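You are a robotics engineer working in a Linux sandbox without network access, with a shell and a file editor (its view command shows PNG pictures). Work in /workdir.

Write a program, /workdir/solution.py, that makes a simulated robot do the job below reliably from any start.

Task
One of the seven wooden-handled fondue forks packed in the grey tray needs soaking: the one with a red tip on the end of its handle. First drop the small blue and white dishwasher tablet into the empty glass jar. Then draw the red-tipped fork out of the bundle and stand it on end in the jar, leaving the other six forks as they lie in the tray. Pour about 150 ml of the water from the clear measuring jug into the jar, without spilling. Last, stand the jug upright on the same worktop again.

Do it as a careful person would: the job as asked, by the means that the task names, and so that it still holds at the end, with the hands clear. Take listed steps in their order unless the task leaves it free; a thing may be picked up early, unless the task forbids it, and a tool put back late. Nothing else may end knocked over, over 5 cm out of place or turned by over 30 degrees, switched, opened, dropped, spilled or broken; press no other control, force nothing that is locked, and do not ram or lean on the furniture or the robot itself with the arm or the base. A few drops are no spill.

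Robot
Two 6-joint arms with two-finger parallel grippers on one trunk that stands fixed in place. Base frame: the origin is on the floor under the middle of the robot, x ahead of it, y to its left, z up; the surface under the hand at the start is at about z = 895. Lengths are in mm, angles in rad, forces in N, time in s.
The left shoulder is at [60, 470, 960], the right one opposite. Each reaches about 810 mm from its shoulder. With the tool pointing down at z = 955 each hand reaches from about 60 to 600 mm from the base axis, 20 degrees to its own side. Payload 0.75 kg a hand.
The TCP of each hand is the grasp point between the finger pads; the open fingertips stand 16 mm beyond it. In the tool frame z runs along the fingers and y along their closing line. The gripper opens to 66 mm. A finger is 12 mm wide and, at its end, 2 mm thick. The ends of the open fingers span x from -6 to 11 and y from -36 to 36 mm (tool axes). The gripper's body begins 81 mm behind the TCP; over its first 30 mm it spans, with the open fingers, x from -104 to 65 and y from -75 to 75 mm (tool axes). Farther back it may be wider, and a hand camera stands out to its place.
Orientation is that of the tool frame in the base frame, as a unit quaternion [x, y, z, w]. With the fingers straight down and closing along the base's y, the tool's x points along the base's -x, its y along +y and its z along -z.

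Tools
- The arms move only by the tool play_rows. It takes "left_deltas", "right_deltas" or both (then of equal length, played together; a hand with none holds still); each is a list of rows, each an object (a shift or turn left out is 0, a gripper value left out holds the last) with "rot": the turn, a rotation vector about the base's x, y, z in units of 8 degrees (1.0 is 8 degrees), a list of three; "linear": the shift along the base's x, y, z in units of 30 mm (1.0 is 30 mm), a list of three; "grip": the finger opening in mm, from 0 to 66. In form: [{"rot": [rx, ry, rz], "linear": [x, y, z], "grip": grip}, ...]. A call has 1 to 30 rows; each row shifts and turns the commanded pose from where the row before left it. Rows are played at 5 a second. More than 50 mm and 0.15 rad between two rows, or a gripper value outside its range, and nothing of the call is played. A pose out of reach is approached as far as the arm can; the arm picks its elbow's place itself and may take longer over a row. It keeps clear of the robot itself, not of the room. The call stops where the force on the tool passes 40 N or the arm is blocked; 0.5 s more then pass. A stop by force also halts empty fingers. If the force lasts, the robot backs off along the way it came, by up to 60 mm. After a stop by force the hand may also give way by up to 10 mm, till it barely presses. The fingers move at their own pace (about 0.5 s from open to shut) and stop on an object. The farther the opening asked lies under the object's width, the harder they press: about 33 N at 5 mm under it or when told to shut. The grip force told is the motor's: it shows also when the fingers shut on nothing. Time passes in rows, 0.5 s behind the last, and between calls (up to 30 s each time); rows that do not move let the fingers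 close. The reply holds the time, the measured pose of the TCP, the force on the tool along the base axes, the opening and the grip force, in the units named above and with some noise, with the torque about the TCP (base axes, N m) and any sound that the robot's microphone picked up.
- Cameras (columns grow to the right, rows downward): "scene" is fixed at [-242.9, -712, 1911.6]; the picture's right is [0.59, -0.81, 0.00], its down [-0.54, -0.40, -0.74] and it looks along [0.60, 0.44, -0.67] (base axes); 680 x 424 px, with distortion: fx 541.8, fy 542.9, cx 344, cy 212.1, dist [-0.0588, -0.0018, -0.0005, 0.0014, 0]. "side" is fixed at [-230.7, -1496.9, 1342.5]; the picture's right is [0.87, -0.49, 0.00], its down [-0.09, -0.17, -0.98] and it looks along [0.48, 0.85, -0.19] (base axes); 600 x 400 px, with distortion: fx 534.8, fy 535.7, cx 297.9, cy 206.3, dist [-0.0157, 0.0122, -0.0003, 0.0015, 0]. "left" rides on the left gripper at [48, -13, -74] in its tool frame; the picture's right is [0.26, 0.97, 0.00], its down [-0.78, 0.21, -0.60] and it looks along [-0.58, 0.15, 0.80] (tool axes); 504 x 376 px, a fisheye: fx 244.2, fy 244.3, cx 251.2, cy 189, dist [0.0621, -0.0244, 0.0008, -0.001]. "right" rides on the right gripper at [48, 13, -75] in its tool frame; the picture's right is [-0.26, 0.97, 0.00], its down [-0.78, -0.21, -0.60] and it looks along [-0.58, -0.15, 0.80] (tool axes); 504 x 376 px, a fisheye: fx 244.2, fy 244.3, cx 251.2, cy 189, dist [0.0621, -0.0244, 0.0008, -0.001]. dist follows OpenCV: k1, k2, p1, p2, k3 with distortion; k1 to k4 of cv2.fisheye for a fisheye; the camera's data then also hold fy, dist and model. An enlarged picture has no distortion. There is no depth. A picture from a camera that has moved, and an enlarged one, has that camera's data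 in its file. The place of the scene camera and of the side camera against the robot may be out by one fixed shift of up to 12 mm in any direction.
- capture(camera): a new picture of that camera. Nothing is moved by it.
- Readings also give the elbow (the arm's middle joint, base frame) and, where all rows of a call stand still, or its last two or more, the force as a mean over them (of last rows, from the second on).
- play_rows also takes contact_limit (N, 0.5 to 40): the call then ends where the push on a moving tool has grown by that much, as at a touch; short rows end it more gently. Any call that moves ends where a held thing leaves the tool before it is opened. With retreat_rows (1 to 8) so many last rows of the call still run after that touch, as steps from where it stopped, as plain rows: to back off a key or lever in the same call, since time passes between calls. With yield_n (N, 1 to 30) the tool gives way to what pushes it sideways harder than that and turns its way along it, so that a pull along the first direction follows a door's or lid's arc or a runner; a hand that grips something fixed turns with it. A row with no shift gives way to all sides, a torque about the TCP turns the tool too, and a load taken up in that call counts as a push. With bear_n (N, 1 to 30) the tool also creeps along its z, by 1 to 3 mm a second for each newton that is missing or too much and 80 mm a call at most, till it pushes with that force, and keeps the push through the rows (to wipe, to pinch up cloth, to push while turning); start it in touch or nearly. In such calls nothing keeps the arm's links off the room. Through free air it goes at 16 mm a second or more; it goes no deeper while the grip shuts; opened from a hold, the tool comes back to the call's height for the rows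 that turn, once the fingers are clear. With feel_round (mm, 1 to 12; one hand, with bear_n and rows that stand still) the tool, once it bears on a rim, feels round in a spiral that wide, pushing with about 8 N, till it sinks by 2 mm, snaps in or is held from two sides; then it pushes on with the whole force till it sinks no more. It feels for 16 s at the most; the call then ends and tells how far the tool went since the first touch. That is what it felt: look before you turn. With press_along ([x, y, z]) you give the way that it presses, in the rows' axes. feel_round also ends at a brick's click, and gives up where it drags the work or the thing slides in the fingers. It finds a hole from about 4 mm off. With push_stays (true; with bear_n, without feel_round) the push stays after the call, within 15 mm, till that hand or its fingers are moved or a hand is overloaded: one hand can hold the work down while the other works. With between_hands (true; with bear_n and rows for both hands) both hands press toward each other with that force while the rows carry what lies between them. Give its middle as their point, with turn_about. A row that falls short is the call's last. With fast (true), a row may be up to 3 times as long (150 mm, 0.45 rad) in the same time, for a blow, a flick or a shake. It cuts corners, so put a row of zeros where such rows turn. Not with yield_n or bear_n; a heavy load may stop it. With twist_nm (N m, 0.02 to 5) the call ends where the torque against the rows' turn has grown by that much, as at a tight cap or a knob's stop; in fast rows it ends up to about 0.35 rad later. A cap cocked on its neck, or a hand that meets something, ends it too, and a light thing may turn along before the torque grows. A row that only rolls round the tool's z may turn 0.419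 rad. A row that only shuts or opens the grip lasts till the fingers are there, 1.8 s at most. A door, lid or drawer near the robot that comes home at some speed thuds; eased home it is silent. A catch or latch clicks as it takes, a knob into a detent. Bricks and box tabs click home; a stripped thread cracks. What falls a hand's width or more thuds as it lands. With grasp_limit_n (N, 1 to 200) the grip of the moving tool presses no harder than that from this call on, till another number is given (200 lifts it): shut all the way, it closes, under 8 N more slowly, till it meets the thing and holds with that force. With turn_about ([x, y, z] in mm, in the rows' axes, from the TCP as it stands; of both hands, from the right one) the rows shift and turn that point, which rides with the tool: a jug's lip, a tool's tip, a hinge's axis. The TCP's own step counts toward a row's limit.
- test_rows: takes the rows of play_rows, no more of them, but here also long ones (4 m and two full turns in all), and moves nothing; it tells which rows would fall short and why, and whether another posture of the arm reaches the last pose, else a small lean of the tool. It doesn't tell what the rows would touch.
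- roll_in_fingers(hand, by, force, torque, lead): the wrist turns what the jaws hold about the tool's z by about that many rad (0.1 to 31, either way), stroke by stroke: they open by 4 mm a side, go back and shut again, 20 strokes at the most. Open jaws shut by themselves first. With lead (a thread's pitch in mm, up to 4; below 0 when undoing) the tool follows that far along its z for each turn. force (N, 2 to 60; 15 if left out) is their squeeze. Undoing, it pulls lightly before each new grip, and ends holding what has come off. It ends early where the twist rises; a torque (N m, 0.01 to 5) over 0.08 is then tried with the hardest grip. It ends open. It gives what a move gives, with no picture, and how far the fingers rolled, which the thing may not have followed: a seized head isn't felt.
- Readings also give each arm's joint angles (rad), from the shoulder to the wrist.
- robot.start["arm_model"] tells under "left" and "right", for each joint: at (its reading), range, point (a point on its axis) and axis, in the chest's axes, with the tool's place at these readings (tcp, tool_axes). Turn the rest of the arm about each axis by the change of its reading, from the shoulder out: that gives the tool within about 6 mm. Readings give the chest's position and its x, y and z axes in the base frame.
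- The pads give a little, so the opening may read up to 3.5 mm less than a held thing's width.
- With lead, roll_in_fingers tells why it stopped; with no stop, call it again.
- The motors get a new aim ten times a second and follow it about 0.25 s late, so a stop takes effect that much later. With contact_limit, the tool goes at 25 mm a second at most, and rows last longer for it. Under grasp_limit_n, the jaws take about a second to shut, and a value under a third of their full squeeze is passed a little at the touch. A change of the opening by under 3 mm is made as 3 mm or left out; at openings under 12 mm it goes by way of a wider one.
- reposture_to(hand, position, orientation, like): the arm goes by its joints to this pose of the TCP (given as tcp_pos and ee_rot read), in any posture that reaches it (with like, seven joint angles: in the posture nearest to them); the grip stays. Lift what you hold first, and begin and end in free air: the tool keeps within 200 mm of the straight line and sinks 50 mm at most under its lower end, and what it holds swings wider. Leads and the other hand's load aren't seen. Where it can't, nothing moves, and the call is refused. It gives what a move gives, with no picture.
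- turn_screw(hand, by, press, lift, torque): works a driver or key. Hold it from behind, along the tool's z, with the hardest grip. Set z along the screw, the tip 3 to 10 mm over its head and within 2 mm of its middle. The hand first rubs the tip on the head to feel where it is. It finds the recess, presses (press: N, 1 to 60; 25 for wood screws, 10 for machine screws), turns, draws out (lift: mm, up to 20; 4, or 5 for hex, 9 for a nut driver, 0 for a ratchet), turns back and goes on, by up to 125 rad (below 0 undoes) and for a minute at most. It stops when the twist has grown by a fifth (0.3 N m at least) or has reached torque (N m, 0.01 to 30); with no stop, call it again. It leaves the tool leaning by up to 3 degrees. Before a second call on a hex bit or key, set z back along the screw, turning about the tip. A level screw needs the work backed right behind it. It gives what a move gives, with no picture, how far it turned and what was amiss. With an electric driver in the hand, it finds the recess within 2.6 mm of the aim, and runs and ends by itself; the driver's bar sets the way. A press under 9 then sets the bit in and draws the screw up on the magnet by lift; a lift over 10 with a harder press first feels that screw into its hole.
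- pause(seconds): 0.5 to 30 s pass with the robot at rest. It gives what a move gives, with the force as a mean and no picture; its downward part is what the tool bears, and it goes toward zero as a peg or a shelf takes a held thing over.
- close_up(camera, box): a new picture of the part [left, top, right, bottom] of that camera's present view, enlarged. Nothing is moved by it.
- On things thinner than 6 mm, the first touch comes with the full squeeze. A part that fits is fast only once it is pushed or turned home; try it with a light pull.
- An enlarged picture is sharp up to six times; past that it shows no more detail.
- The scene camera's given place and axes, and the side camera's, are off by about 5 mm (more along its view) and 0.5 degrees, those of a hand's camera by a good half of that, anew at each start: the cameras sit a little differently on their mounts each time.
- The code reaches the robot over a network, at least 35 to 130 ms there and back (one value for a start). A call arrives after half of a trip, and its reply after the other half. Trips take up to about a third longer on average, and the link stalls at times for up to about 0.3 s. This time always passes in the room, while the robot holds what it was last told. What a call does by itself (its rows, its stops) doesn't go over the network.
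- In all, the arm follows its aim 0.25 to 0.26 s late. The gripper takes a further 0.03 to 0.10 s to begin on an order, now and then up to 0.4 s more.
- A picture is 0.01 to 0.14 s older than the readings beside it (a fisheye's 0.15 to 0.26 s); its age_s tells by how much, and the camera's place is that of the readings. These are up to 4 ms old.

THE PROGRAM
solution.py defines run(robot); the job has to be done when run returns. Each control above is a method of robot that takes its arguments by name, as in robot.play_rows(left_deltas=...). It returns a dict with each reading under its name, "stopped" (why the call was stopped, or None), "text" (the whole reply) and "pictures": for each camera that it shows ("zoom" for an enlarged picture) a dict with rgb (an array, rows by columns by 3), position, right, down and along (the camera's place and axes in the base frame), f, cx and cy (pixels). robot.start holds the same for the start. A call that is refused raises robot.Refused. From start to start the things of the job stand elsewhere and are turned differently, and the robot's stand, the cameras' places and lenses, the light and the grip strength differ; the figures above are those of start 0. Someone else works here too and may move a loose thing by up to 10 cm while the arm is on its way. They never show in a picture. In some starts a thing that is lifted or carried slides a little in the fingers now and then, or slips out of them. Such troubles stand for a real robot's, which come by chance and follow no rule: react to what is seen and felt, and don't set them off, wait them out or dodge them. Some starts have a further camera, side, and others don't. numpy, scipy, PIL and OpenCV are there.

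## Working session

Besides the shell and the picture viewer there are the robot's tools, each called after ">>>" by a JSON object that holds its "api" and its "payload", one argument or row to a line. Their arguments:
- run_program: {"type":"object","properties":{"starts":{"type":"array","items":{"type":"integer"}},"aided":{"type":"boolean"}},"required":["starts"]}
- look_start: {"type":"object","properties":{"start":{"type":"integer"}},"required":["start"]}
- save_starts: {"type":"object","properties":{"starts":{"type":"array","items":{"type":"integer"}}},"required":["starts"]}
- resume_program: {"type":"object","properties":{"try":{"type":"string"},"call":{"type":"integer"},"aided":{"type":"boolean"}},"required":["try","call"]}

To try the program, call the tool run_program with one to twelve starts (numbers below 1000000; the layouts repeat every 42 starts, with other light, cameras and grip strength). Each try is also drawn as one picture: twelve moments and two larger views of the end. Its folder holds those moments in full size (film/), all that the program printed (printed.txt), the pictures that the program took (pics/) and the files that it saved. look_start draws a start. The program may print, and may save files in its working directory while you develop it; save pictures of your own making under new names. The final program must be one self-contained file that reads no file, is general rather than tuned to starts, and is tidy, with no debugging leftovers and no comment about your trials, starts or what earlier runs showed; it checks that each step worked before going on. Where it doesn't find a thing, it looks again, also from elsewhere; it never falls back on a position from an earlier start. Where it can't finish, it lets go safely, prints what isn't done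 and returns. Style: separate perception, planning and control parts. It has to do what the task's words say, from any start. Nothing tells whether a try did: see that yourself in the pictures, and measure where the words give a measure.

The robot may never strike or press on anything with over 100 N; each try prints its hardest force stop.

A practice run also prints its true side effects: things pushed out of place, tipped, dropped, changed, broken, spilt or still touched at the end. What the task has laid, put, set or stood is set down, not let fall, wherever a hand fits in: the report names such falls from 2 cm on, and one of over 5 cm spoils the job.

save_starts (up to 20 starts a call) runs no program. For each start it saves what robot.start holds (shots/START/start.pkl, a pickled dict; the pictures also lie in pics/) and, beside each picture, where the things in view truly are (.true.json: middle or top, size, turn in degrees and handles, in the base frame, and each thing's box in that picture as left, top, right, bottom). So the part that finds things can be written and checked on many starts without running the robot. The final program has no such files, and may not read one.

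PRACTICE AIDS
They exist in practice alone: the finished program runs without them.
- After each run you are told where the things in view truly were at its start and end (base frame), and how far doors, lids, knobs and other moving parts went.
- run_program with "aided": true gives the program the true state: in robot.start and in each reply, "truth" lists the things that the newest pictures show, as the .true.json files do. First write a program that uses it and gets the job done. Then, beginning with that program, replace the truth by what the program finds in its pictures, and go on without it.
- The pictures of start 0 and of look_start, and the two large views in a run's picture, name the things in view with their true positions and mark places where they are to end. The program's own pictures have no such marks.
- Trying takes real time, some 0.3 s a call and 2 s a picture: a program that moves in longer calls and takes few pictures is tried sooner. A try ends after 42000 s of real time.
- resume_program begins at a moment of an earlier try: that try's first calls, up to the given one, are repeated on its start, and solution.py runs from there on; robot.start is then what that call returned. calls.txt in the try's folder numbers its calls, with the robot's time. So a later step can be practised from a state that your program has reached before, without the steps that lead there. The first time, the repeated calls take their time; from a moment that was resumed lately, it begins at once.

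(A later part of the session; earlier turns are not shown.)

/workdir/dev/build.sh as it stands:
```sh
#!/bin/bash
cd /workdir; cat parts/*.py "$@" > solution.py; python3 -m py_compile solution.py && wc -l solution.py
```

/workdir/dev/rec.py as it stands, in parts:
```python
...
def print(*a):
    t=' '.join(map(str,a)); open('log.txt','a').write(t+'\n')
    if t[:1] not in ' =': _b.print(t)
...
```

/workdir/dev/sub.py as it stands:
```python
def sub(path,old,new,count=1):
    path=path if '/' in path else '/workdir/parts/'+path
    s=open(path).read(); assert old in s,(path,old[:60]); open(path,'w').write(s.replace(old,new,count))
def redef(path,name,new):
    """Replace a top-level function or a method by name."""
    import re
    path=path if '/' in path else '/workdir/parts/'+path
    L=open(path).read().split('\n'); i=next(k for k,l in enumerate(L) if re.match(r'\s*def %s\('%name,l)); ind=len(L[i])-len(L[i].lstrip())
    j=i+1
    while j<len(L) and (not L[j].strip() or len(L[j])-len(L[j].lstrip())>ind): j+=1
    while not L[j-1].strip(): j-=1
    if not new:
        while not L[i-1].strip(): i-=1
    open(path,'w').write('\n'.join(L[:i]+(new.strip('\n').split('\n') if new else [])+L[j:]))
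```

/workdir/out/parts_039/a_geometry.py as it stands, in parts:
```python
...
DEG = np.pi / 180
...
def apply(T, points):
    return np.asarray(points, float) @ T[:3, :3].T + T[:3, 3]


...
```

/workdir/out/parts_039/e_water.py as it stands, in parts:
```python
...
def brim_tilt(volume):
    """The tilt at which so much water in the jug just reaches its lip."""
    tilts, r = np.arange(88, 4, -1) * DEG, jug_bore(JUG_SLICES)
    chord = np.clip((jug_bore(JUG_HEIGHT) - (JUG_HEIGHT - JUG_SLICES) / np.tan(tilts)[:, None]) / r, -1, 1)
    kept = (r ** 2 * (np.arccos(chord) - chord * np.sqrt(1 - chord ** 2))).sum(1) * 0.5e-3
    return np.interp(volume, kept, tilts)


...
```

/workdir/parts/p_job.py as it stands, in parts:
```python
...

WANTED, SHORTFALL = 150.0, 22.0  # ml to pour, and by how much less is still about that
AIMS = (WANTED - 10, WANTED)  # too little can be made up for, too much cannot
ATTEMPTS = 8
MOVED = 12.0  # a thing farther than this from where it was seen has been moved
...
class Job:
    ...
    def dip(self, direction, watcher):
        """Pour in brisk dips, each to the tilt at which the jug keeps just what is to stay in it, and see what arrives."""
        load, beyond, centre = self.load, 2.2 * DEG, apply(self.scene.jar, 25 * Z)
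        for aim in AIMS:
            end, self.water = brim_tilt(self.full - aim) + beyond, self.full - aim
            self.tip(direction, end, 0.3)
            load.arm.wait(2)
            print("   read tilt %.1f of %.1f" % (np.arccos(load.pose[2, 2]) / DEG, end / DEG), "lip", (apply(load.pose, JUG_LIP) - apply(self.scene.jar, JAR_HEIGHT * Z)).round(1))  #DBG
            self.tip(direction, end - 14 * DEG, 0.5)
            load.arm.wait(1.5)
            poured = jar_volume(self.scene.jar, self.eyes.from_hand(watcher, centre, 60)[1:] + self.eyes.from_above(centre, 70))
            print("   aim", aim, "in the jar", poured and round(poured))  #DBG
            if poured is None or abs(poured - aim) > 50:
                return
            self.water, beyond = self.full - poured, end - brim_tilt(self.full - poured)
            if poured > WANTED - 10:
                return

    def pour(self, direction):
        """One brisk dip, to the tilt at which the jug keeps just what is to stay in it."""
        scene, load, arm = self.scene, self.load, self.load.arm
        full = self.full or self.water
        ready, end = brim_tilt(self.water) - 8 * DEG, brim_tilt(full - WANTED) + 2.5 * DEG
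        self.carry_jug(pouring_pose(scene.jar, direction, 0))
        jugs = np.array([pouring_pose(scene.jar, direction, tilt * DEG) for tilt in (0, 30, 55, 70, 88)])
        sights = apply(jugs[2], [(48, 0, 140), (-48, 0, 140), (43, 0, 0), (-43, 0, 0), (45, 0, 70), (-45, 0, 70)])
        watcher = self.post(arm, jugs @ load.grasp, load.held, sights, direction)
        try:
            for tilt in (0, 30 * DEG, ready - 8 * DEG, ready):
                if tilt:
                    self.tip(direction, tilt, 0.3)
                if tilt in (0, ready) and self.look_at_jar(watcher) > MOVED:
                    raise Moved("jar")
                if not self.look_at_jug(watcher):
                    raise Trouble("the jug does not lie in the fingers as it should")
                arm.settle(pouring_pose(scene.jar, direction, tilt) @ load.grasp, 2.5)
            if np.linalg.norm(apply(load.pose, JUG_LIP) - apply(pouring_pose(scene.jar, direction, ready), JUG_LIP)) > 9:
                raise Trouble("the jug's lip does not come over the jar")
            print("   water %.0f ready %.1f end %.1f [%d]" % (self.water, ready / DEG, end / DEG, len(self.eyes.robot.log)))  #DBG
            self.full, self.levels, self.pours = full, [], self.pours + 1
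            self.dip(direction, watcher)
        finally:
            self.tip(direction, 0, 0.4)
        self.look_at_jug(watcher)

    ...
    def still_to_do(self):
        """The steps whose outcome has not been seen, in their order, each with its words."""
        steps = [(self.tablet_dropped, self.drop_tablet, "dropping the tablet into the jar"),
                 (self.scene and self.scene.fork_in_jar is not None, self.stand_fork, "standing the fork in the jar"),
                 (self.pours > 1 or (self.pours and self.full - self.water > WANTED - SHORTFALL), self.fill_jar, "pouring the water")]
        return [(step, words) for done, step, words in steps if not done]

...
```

```bash
cd /workdir && cat parts/e_water.py parts/h_posts.py; sed -n 1,400p parts/g_plans.py
```

```text
# ======================================================================================
# Perception: the water. Levels are heights over a vessel's foot, volumes are in ml.
# ======================================================================================

JUG_SLICES = np.arange(4.25, JUG_HEIGHT, 0.5)  # the heights of thin layers of the jug's inside


def jug_bore(height):
    return 39 + 5 * np.asarray(height) / JUG_HEIGHT


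def jug_volume(level):
    return np.interp(level, JUG_SLICES + 0.25, np.cumsum(np.pi * jug_bore(JUG_SLICES) ** 2 * 0.5e-3))


def brim_tilt(volume):
    """The tilt at which so much water in the jug just reaches its lip."""
    tilts, r = np.arange(88, 4, -1) * DEG, jug_bore(JUG_SLICES)
    chord = np.clip((jug_bore(JUG_HEIGHT) - (JUG_HEIGHT - JUG_SLICES) / np.tan(tilts)[:, None]) / r, -1, 1)
    kept = (r ** 2 * (np.arccos(chord) - chord * np.sqrt(1 - chord ** 2))).sum(1) * 0.5e-3
    return np.interp(volume, kept, tilts)


def wall_picture(camera, vessel, bore, heights, half):
    """The near inside wall of a vessel, unrolled: brightness by height and bearing."""
    eye = apply(inverse(vessel), camera.position)
    angles = np.arctan2(eye[1], eye[0]) + np.linspace(-half, half, 101)
    pixels = camera.project(apply(vessel, ring(bore(heights)[:, None], heights[:, None], angles)))
    return np.log(sample(camera.rgb, pixels).mean(-1) + 10)


def jug_levels(jug, cameras):
    """The level in the standing jug, where its wall turns darker upward, from each picture that shows it."""
    heights, levels = np.arange(10, 125, 0.5), []
    for camera in cameras:
        if not camera.sees(camera.project(apply(jug, jug_body_outline(apply(inverse(jug), camera.position))))).all():
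            continue
        T, evidence = fit_thing(jug_body_outline, jug, [camera], (1, 1, 0), 0, (3, 2))
        wall = wall_picture(camera, T, jug_bore, heights, 50 * DEG)
        step = np.median(-ndimage.gaussian_filter1d(wall, 2, axis=0, order=1), 1)
        if evidence > SURE and step.max() > 0.008:
            def surface(numbers, _):
                return apply(T, strokes(ring(jug_bore(numbers[0]), numbers[0], np.linspace(0, 2 * np.pi, 37))))
            levels.append(fit_outline(surface, [camera], [heights[np.argmax(step)]], [2], (2, 1.5), 2.0)[0][0])
    print("      levels", np.round(levels, 1).tolist())  #DBG
    return levels


def jar_volume(jar, cameras):
    """The water in the jar, which shows as a pale band on the near wall from the floor up; None if no picture tells."""
    heights, bands = np.arange(-4, 60, 0.25), []
    for camera in cameras:
        if camera.shows(apply(jar, facing_arc(apply(inverse(jar), camera.position), JAR_BORE, 20, 45 * DEG).mean(1))).all():
            wall = wall_picture(camera, jar, lambda h: np.full_like(h, JAR_BORE), heights, 45 * DEG)
            step = np.median(ndimage.gaussian_filter1d(wall, 3, axis=0, order=1), 1)
            floor, level = np.argmax(step * (heights < 13)), np.argmin(step * (heights > 15))
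            bands.append((min(step[floor], -step[level]), heights[level] - heights[floor]))
    print("      bands", np.round(bands, 3).tolist())  #DBG
    contrast, depth = max(bands, default=(0, 0))
    return (np.pi * JAR_BORE ** 2 * depth - TABLET_SIZE.prod()) / 1000 if contrast > 0.008 else None


# ======================================================================================
# Planning: from where the free hand watches the other one at the jar
# ======================================================================================


def eye_poses(centre):
    """Poses of a camera that looks at a place, and a handicap for each."""
    bearing, elevation, distance, roll, nod = [axis.ravel() for axis in np.meshgrid(
        np.arange(0, 360, 15) * DEG, np.array([18, 28, 38, 50]) * DEG, [240, 310, 390, 480, 600],
        np.array([0, 40, -40, 180, 140, -140]) * DEG, np.array([0, 15, 28]) * DEG)]
    about = Kinematics.about
    facing = about(2, bearing) @ about(1, -elevation) @ np.column_stack([Y, -Z, -X])
    T = np.tile(np.eye(4), (len(bearing), 1, 1))
    T[:, :3, :3], T[:, :3, 3] = facing @ about(2, roll) @ about(0, -nod), centre - distance[:, None] * facing[..., 2]
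    return T, np.abs(distance - 280) / 300 + np.abs(elevation - 30 * DEG) * 1.5


def past_the_fingers(mount, rays):
    """Which rays from a hand's camera, in the tool's axes, lie in its picture and miss its open fingers."""
    x, y, z = np.moveaxis(rays, -1, 0)
    right, down, along = np.moveaxis(rays @ mount[:3, :3], -1, 0)
    framed = (np.abs(np.arctan2(down, along)) < 0.68) & (np.abs(np.arctan2(right, along)) < 0.9)
    return framed & ((x > -0.42 * z) | (np.abs(mount[1, 3] - 59 * y / np.minimum(x, -1e-3)) < 29))


def plan_post(scene, worker, poses, held, sights, across=None):
    """Joint angles at which the other hand sees the jar and further sights, clear of the worker at all its poses.

    With across, a direction, it rather looks at right angles to that. None if there is no such place.
    """
    arm, centre = scene.other(worker), apply(scene.jar, 80 * Z)
    path = np.vstack([worker.q, worker.joints_along(poses)])
    eyes, handicaps = eye_poses(centre)
    tools = eyes @ inverse(arm.mount)
    q = arm.kinematics.solve(tools)
    points = np.concatenate([apply(scene.jar, ring(40, z, np.arange(6) * np.pi / 3)) for z in (5, 40, JAR_HEIGHT)] + [sights])
    in_view = past_the_fingers(arm.mount, unit(points - eyes[:, None, :3, 3]) @ tools[:, :3, :3])
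    scores = np.where(ease(arm.kinematics, q) > 0.1, 0.5 * ease(arm.kinematics, q) + 4 * in_view.mean(1) - handicaps, -np.inf)
    if across is not None:
        scores -= np.abs(unit(eyes[:, :3, 3] - centre) @ heading(across))
    space = scene.space(arm, 66, without=["other arm"] + ["jug"] * (across is not None))
    space.bodies = np.concatenate([space.bodies, Figure(worker, 44, held).whole(path)])
    clutter = scene.room.covered_near(centre, 200)
    standing_jug = placed(scene.jug, JUG_BALLS) if across is None else NO_BALLS
    screens = np.concatenate([Figure(worker, worker.opening).whole(path[[0, -1]]), clutter, standing_jug])
    choices = []
    for batch in np.array_split(np.argsort(-scores)[:np.isfinite(scores).sum()], 20):
        for k, clear in zip(batch, space.clearance(q[batch])):
            if clear > 35:
                hidden = in_view[k] & ~unhidden(eyes[k, :3, 3], points, screens)
                choices.append((scores[k] - 4 * hidden.mean() + min(clear, 70) / 140, q[k]))
        if len(choices) > 250:
            break
    return (best(choices) or [None])[0]


# ======================================================================================
# Planning: which hand takes each thing, how, and how it brings it to the jar
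# ======================================================================================

PAD = np.array([3.5, 0.0, 9.0])  # the middle of the fingertips' pads, in the tool frame
FORK_HOLD = 45.0  # from the red tip
FORK_OPENING, HANDLE_OPENING, RIM_OPENING = 16.0, 30.0, 30.0
JUG_LIP = np.array([48.0, 0.0, JUG_HEIGHT])
CARRY_HEIGHT = 85.0
# The jug's tilt in degrees, and how far its lip is then short of the jar's middle and over the jar's rim
POURING_ARC = np.array([(0, 75, 95), (20, 55, 85), (40, 28, 58), (52, 14, 36), (62, 10, 27), (82, 10, 17), (100, 10, 17)], float)


class Scene:
    """Where the things of the job are thought to be; a thing in a hand or in the jar is None."""

    def __init__(self, arms, front, covered, tablet, fork, jar, jug):
        self.arms, self.tablet, self.fork, self.jar, self.jug = arms, tablet, fork, jar, jug
        self.tablet_in_jar = self.fork_in_jar = None
        self.failures = []  # (arm, grasp) of the attempts at the present step that went wrong
        cells = map_cells(Room.CELL)
        for T, x, radius in ((jar, 0, 65), (jug, 0, 72), (jug, -75, 35), (tablet, 0, 30)):
            if T is not None:
                covered = covered & (np.linalg.norm(cells - apply(T, x * X)[:2], axis=-1) > radius)
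        self.room = Room(front, covered & (cells[..., 0] > front))

    def other(self, arm):
        return next(other for other in self.arms if other is not arm)

    def against(self, arm, grasp):
        """The handicap of a hand and a grasp that have failed before."""
        return sum(0.3 + 0.6 * np.allclose(grasp, failed, atol=0.05) for used, failed in self.failures if used is arm)

    def space(self, arm, opening, held=NO_BALLS, without=(), low=False):
        """The free space of an arm, leaving out the things named in without."""
        vessels, bodies = [], []
        if "other arm" not in without:
            bodies.append(Figure(self.other(arm), 66).whole(self.other(arm).q))
        if "jar" not in without:
            vessels.append((self.jar, 44, JAR_HEIGHT))
        if "fork" not in without and self.fork_in_jar is not None:
            bodies.append(placed(self.jar @ self.fork_in_jar, FORK_BALLS))
        if "jug" not in without:
            vessels.append((self.jug, 48, JUG_HEIGHT))
            bodies.append(placed(self.jug, JUG_BALLS[-len(HANDLE_BALLS) - 1:]))
        return Space(Figure(arm, opening, held), self.room, vessels, bodies, low)


def merit(space, poses, least=6.0, enough=30.0):
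    """For candidates (..., k, 4, 4) of k poses in a row: 0 to 2 for room and ease; minus infinity if impossible."""
    q = space.figure.kinematics.solve(poses)
    easy = ease(space.figure.kinematics, q).min(-1)
    good = (easy > 0.08) & (np.abs(np.diff(q, axis=-2)).max((-1, -2), initial=0) < 0.9)
    clear = np.full(easy.shape, -1.0)
    clear[good] = space.clearance(q[good].reshape(-1, 6)).reshape(-1, q.shape[-2]).min(-1)
    return np.where(clear > least, easy + np.minimum(clear, enough) / enough, -np.inf)


def best(choices):
    """The choice with the highest merit, which each holds first, without that; None if all are impossible."""
    choices = [choice for choice in choices if np.isfinite(choice[0])]
    return max(choices, key=lambda choice: choice[0])[1:] if choices else None


def pinch(R, point):
    """The tool's pose with its pads on a point."""
    return pose(R, np.asarray(point, float) - R @ PAD)


def backed(T, distance):
    return shifted(T, -distance * T[:3, 2])


def tablet_grasps(tablet):
    """(tool in the tablet's frame, width between the fingers, handicap), for the face that it lies on."""
    up = np.argmax(np.abs(tablet[2, :3]))
    for across in {0, 1, 2} - {up}:
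        for yaw in np.arctan2(tablet[1, across], tablet[0, across]) + np.array([-90, 90]) * DEG:
            for lean in np.array([0, 15, -15, 30, -30, 45, 55]) * DEG:
                height = max(7 * np.cos(lean) + 5 * abs(np.sin(lean)) + 2 - TABLET_SIZE[up] / 2, 0)
                G = pinch(tool_facing(yaw, lean), tablet[:3, 3] + height * Z)
                yield inverse(tablet) @ G, TABLET_SIZE[across], 0.4 * (across == 0) + 0.4 * abs(lean)


def plan_tablet(scene):
    """The arm, its grasp and the tablet's width in it. Only as a last resort do the fingers go in among other things."""
    choices = []
    for arm in scene.arms:
        if plan_drop(scene, arm) is not None:
            for grasp, width, handicap in tablet_grasps(scene.tablet):
                G = scene.tablet @ grasp
                poses = np.array([G, backed(G, 60), shifted(G, 90 * Z)])
                free, among = [merit(scene.space(arm, opening, without=["other arm"], low=True), poses, 2, 15) for opening in (width + 16, None)]
                choices.append((max(free, among - 3) - handicap - scene.against(arm, grasp), arm, grasp, width))
    return best(choices)


def drop_poses(jar, R):
    """Over the jar's mouth, and in it; leaning fingers reach past the middle, so that they stay off the rim."""
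    return np.array([pinch(R, apply(jar, (JAR_HEIGHT + up) * Z) + R[:, 2] * [8, 8, 0]) for up in (55, -3)])


def plan_drop(scene, arm):
    """How the tool is turned over the jar."""
    leans, yaws = grid([0, -180], [50, 180], 15).T * DEG
    turns = [tool_facing(yaw, lean) for yaw, lean in zip(yaws, leans)]
    poses = np.array([drop_poses(scene.jar, R) for R in turns])
    scores = merit(scene.space(arm, None, without=["other arm"]), poses) - 0.6 * leans
    scores -= 0.1 * np.abs(np.nan_to_num(arm.kinematics.solve(poses[:, 0])[:, 5]))
    return turns[np.argmax(scores)] if np.isfinite(scores.max()) else None


def fork_grasp(fork, angle):
    """The tool in the fork's frame, its fingers at an angle to the fork and the red tip in its camera's view."""
    depth = min(apply(fork, FORK_HOLD * Z)[2] - TOP - 1, 10) - 7 * np.sin(angle) - 5 * abs(np.cos(angle))
    return pinch(tool_axes(np.cos(angle) * Z - np.sin(angle) * Y, -X), FORK_HOLD * Z - depth * Y)


def fork_poses(fork, grasp):
    """The tool where it looks at the fork, just over the grasp, and in the grasp."""
    G = fork @ grasp
    return np.array([shifted(G, 65 * Z - 35 * fork[:3, 2]), shifted(G, 24 * Z), G])


def standing_poses(jar, foot, lean, tilt_in):
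    """The fork on its way into the jar, till its prongs are on the place foot and it leans by lean (vectors)."""
    poses = []
    for share, height in ((0, JAR_HEIGHT + 22), (0, JAR_HEIGHT - 15), (0.4, 60), (1, foot[2])):
        R = rotation(np.cross(Z, share * lean + (1 - share) * tilt_in * min(height / 110, 1))) @ np.diag([1, -1, -1])
        poses.append(pose(R, jar[:3, 3] + [*share * foot[:2], height] - FORK_LENGTH * R[:, 2]))
    return np.array(poses)


def footholds(direction, tablet=None):
    """(handicap, place on the jar's floor) for the prongs, off the tablet and so that the fork leans in a direction."""
    holds = []
    for aside in np.array([0, 25, -25, 50, -50, 80, -80]) * DEG:
        for radius in (12, 18, 24, 30):
            foot = (JAR_FLOOR + 3) * Z - radius * heading(direction + aside)
            gap = 6 if radius > 20 else 0
            if tablet is not None:
                gap = min(np.linalg.norm((foot - tablet)[:2]) - TABLET_SIZE[0] / 2 - 6, 6)
            holds.append((0.4 * aside ** 2 + radius / 60 + 0.1 * (6 - max(gap, -2)), foot + (gap < 2) * TABLET_SIZE[2] * Z))
    return [min(holds[k:k + 4], key=lambda hold: hold[0]) for k in range(0, len(holds), 4)]


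def plan_standing(scene, arm, grasp, holds):
    """The merit and the tool's poses that stand the fork, held with grasp, on one of the footholds in the jar."""
    toward_arm = unit((arm.kinematics.shoulder - scene.jar[:3, 3]) * [1, 1, 0])
    poses, handicaps = [], []
    for handicap, foot in holds:
        lean = -unit([*foot[:2], 0]) * np.arctan2(np.hypot(*foot[:2]) + JAR_MOUTH - 9, JAR_HEIGHT - foot[2])
        for tilt in np.array([0, 12, 24]) * DEG:
            forks = standing_poses(scene.jar, foot, lean, tilt * toward_arm)
            for roll in np.arange(0, 360, 15) * DEG:
                tools = forks @ pose(rotation(roll * Z)) @ grasp
                poses.append([*tools, backed(tools[-1], 45)])
                handicaps.append(handicap + tilt)
    scores = merit(scene.space(arm, FORK_OPENING, without=["other arm", "fork"]), np.array(poses)) - handicaps
    return scores.max(), poses[np.argmax(scores)]


def plan_fork(scene, holds):
    """The arm and its grasp."""
    choices = []
    for arm in scene.arms:
        for angle, handicap in ((45, 3.0), (55, 1.5), (65, 0.3), (75, 0.0), (85, 0.0), (95, 0.1)):  # steep fingers fit best
            grasp = fork_grasp(scene.fork, angle * DEG)
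            poses = fork_poses(scene.fork, grasp)
            score = min(merit(scene.space(arm, None, without=["other arm"], low=True), poses, 0, 15),
                        merit(scene.space(arm, FORK_OPENING, without=["other arm"]), shifted(poses[-1], CARRY_HEIGHT * Z)[None]))
            if np.isfinite(score):
                score += plan_standing(scene, arm, grasp, holds)[0]
                choices.append((score - handicap - scene.against(arm, grasp), arm, grasp))
    return best(choices)


def handle_grasp(bearing, pitch):
    """The tool in the jug's frame, with the straight part of the handle well between the fingers."""
    R = tool_facing(bearing, np.pi / 2 - pitch)
    return shifted(pinch(R, [-87, 0, 78]), 16 * R[:, 2])


def handle_grasps():
    """Taken from the side, the handle cannot swivel between the fingers."""
    angles = np.array([(80, 20), (80, 30), (80, 40), (90, 20), (90, 30), (90, 40), (100, 20), (100, 30)]) * DEG
    return np.array([handle_grasp(side * bearing, pitch) for side in (-1, 1) for bearing, pitch in angles])


def withdrawn(T, distance):
    """The tool on its way out of a grasp of the jug; flat fingers first leave the handle's loop on a level."""
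    along, T = T[..., :3, 2], T.copy()
    first = np.where(along[..., 2:] > -0.72, unit(along * [1, 1, 0]), along)
    T[..., :3, 3] -= min(distance, 30) * first + max(distance - 30, 0) * along
    return T


def rim_grasps():
    """The tool in the jug's frame, one finger inside the wall and one outside, clear of spout and handle."""
    grasps = []
    for place in np.array([40, 65, 90, 115, 140, -40, -65, -90, -115, -140]) * DEG:
        for side in (-1, 1):
            for lean in np.array([20, 40]) * DEG:
                R = tool_facing(place + side * np.pi / 2, lean)
                grasps.append(shifted(pinch(R, 46 * heading(place) + (JUG_HEIGHT - 10) * Z), 14 * R[:, 2]))
    return np.array(grasps)


def by_handle(grasp):
    return grasp[0, 3] < -60


def firmness(grasp):
    """The handle is the better hold, and on the rim steep fingers are."""
    return 0.3 if by_handle(grasp) else -2 * (1 + grasp[2, 2])


def sagged(grasp):
    """A grasp of the jug once its weight has turned it in the pads."""
    return turned(grasp, -5 * DEG * unit(np.cross(grasp[:3, 3], Z)), grasp[:3, 3])


def pouring_pose(jar, direction, tilt):
    """The jug with its lip over the jar, its spout pointing in a direction, at a tilt."""
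    short, over = [np.interp(tilt / DEG, POURING_ARC[:, 0], POURING_ARC[:, k]) for k in (1, 2)]
    R = rotation(direction * Z) @ rotation(tilt * Y)
    return pose(R, jar[:3, 3] + (JAR_HEIGHT + over) * Z - short * heading(direction) - R @ JUG_LIP)


POUR_DIRECTIONS = np.arange(0, 360, 15) * DEG


def pouring_merits(scene, arm, grasp):
    """The merit of pouring in each of the directions with the jug held in a grasp."""
    tilts = np.array([0, 20, 40, 55, 70, 80, 90]) * DEG
    poses = np.array([[pouring_pose(scene.jar, direction, tilt) for tilt in tilts] for direction in POUR_DIRECTIONS]) @ grasp
    held = placed(inverse(grasp), JUG_BALLS)
    return np.minimum(merit(scene.space(arm, 10, held, without=["other arm", "jug", "jar"]), poses, 10),
                      merit(scene.space(arm, 10, without=["other arm", "jug"]), poses, 15))


def taking_merits(scene, arm, jugs, grasps, opening, least=4.0):
    """The merit of each grasp of the jug at each of some poses, from the approach to the lift."""
    G = jugs[:, None] @ grasps
    poses = np.stack([withdrawn(G, 65), withdrawn(G, 30), G, pose(p=CARRY_HEIGHT * Z) @ G], 2)
    return merit(scene.space(arm, opening, without=["other arm", "jug"], low=True), poses, least, 20)


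def free_places(scene, near, within):
    """Places on the bare worktop, well off its edge, where the jug can stand and be turned."""
    places = near + grid([-within] * 2, [within + 1] * 2, 30)
    tall = scene.room.distance(on_top(places, 70))
    return places[(scene.room.bare_around(places) > 60) & (tall > 85) & (places[:, 0] > scene.room.front + 90)
                  & (np.linalg.norm(places - scene.jar[:2, 3], axis=1) > 135)]


def carrying_route(scene, arm, grasp, start, goal):
    """Joint angles that carry the jug, upright, from one pose to another; or None."""
    space = scene.space(arm, 10, placed(inverse(grasp), JUG_BALLS), without=["jug"])

    def joints(states):
        T = np.tile(np.eye(4), (len(states), 1, 1))
        T[:, :3, :3], T[:, :3, 3] = Kinematics.about(2, states[:, 3]), states[:, :3]
        return arm.kinematics.solve(T @ grasp)

    turn = wrap(yaw_of(goal) - yaw_of(start))
    for way in (turn, turn - 2 * np.pi * np.sign(turn)):
        a, b = np.r_[start[:3, 3], yaw_of(start)], np.r_[goal[:3, 3], yaw_of(start) + way]
        low, high = np.minimum(a, b) - [220, 120, 0, 0.8], np.maximum(a, b) + [60, 120, 150, 0.8]
        path = space.route(a, b, low, high, np.array([1, 1, 1, 130]), joints)
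        if path is not None:
            return path
    return None


def find_pourers(scene):
    """(merit for each direction, arm, grasp) of all handle grasps with which the jar can be filled."""
    pourers = [(pouring_merits(scene, arm, grasp) - 0.5 * abs(grasp[0, 2]), arm, grasp) for arm in scene.arms for grasp in handle_grasps()]
    return [pourer for pourer in pourers if pourer[0].max() > 0.8]


def plan_pour(scene, pourers, least):
    """The arm, its grasp of the jug as it stands, and the direction to pour in; None if nothing has the least merit."""
    choices = []
    for pouring, arm, grasp in pourers:
        taking = taking_merits(scene, arm, scene.jug[None], grasp[None], HANDLE_OPENING)[0, 0]
        if taking > least:
            choices.append((taking + 2 * pouring.max() - scene.against(arm, grasp), arm, grasp, POUR_DIRECTIONS[np.argmax(pouring)]))
    for _, arm, grasp, direction in sorted(choices, key=lambda choice: -choice[0])[:6]:
        if carrying_route(scene, arm, grasp, shifted(scene.jug, CARRY_HEIGHT * Z), pouring_pose(scene.jar, direction, 0)) is not None:
            return arm, grasp, direction
    return None


def plan_restaging(scene, pourers):
    """The arm, its grasp and its opening, and a new pose of the jug in which its handle is easier to take."""
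    here = scene.jug[:2, 3]
    jugs = np.array([standing(*place, yaw) for place in free_places(scene, here, 210) for yaw in np.arange(0, 360, 20) * DEG])
    if not len(jugs):
        return None
    top = sorted(pourers, key=lambda pourer: -pourer[0].max())[:10]
    worth = np.max([taking_merits(scene, arm, jugs, grasp[None], HANDLE_OPENING)[:, 0] + 2 * pouring.max()
                    for pouring, arm, grasp in top], 0)
    nearer = -np.linalg.norm(jugs[:, :2, 3] - top[0][1].kinematics.shoulder[:2], axis=1) / 200
    turn = np.abs(wrap(np.arctan2(jugs[:, 1, 0], jugs[:, 0, 0]) - yaw_of(scene.jug)))
    worth = np.where(np.isfinite(worth), worth - np.linalg.norm(jugs[:, :2, 3] - here, axis=1) / 600 - 0.1 * turn, nearer)
    choices = []
    for arm in scene.arms:
        for grasps, opening in ((handle_grasps(), HANDLE_OPENING), (rim_grasps(), RIM_OPENING)):
            taking = taking_merits(scene, arm, scene.jug[None], grasps, opening)[0]
            for k in np.argsort(-taking)[:min(np.isfinite(taking).sum(), 10)]:
                scores = np.minimum(taking_merits(scene, arm, jugs, grasps[k][None], opening)[:, 0], taking[k])
                scores += worth + firmness(grasps[k]) - scene.against(arm, grasps[k])
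                choices += [(scores[j], arm, grasps[k], opening, jugs[j]) for j in np.argsort(-scores)[:2] if np.isfinite(scores[j])]
    for _, arm, grasp, opening, jug in sorted(choices, key=lambda choice: -choice[0])[:10]:
        if carrying_route(scene, arm, grasp, *[shifted(T, CARRY_HEIGHT * Z) for T in (scene.jug, jug)]) is not None:
            return arm, grasp, opening, jug
    return None


def plan_setting_down(scene, arm, grasp, opening, place):
    """The pose at which the held jug is set down: the place meant for it, or else the nearest one that will do; or None."""
    spots = [T[:2, 3] for T in (place, scene.jug) if scene.room.bare_around(T[None, :2, 3])[0] > 40 and apart(T, scene.jar) > 110]
    spots += list(free_places(scene, place[:2, 3], 420))
    jugs = np.array([standing(*xy, yaw_of(place) + turn) for xy in spots for turn in np.arange(0, 360, 20) * DEG]).reshape(-1, 4, 4)
    changes = np.array([apart(jug, place) / 80 + 0.15 * abs(wrap(yaw_of(jug) - yaw_of(place))) for jug in jugs])
    changes += 2 * (jugs[:, 0, 3] > scene.room.front + 375)  # not in among the things at the back
    scores = taking_merits(scene, arm, jugs, grasp[None], opening, 0)[:, 0] - changes + 3 * (changes < 1e-6)
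    for k in np.argsort(-scores)[:min(np.isfinite(scores).sum(), 20)]:
        if carrying_route(scene, arm, grasp, arm.pose @ inverse(grasp), shifted(jugs[k], CARRY_HEIGHT * Z)) is not None:
            return jugs[k]
    return None


def foreseen_direction(scene):
    """The direction in which the water will be poured."""
    pourers = find_pourers(scene)
    plan = plan_pour(scene, pourers, 1.0)
    if plan is None:
        restaged = copy.copy(scene)
        restaged.jug = (plan_restaging(scene, pourers) or [scene.jug])[-1]
        plan = plan_pour(restaged, pourers, 0.0)
    return plan[2] if plan else 0.0
```

```bash
cd /workdir && export OMP_NUM_THREADS=1 && python3 - <<'EOF'
exec(open('dev/sub.py').read())
p='parts/p_job.py'
s=open(p).read()
def rep(a,b):
    global s
    assert s.count(a)==1,(a,s.count(a))
    s=s.replace(a,b)
rep('''WANTED, SHORTFALL = 150.0, 22.0  # ml to pour, and by how much less is still about that
AIMS = (WANTED - 10, WANTED)  # too little can be made up for, too much cannot
''','''WANTED = 150.0  # ml to pour
JAR_SLACK, JUG_SLACK = 15.0, 25.0  # by how much less it may seem to be, as seen in the jar and as missed in the jug
''')
rep('''        """Pour in brisk dips, each to the tilt at which the jug keeps just what is to stay in it, and see what arrives."""
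        load, beyond, centre = self.load, 2.2 * DEG, apply(self.scene.jar, 25 * Z)
        for aim in AIMS:
            end, self.water = brim_tilt(self.full - aim) + beyond, self.full - aim
''','''        """Dip briskly to the tilt at which the jug keeps just what is to stay in it; once more if too little arrives."""
        load, beyond, centre = self.load, 2 * DEG, apply(self.scene.jar, 25 * Z)
        for _ in range(2):
            end, self.water = brim_tilt(self.full - WANTED) + beyond, self.full - WANTED
''')
rep('''            print("   aim", aim, "in the jar", poured and round(poured))  #DBG
            if poured is None or abs(poured - aim) > 50:
''','''            print("   in the jar", poured and round(poured))  #DBG
            if poured is None or abs(poured - WANTED) > 60:
''')
rep('''            if poured > WANTED - 10:
''','''            if poured > WANTED - JAR_SLACK:
''')
rep('''        """One brisk dip, to the tilt at which the jug keeps just what is to stay in it."""
        scene, load, arm = self.scene, self.load, self.load.arm
        full = self.full or self.water
        ready, end = brim_tilt(self.water) - 8 * DEG, brim_tilt(full - WANTED) + 2.5 * DEG
''','''        """Bring the lip over the jar, with the free hand watching, till the water is near it; then pour."""
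        scene, load, arm = self.scene, self.load, self.load.arm
        ready = brim_tilt(self.water) - 8 * DEG
''')
rep('''            print("   water %.0f ready %.1f end %.1f [%d]" % (self.water, ready / DEG, end / DEG, len(self.eyes.robot.log)))  #DBG
            self.full, self.levels, self.pours = full, [], self.pours + 1
''','''            print("   water %.0f ready %.1f [%d]" % (self.water, ready / DEG, len(self.eyes.robot.log)))  #DBG
            self.full, self.levels, self.pours = self.full or self.water, [], self.pours + 1
''')
rep('''self.full - self.water > WANTED - SHORTFALL)''','''self.full - self.water > WANTED - JUG_SLACK)''')
open(p,'w').write(s)
EOF
grep -n "SHORTFALL\|AIMS" parts/*.py; dev/build.sh dev/rec.py
```

```text
2425 solution.py
```

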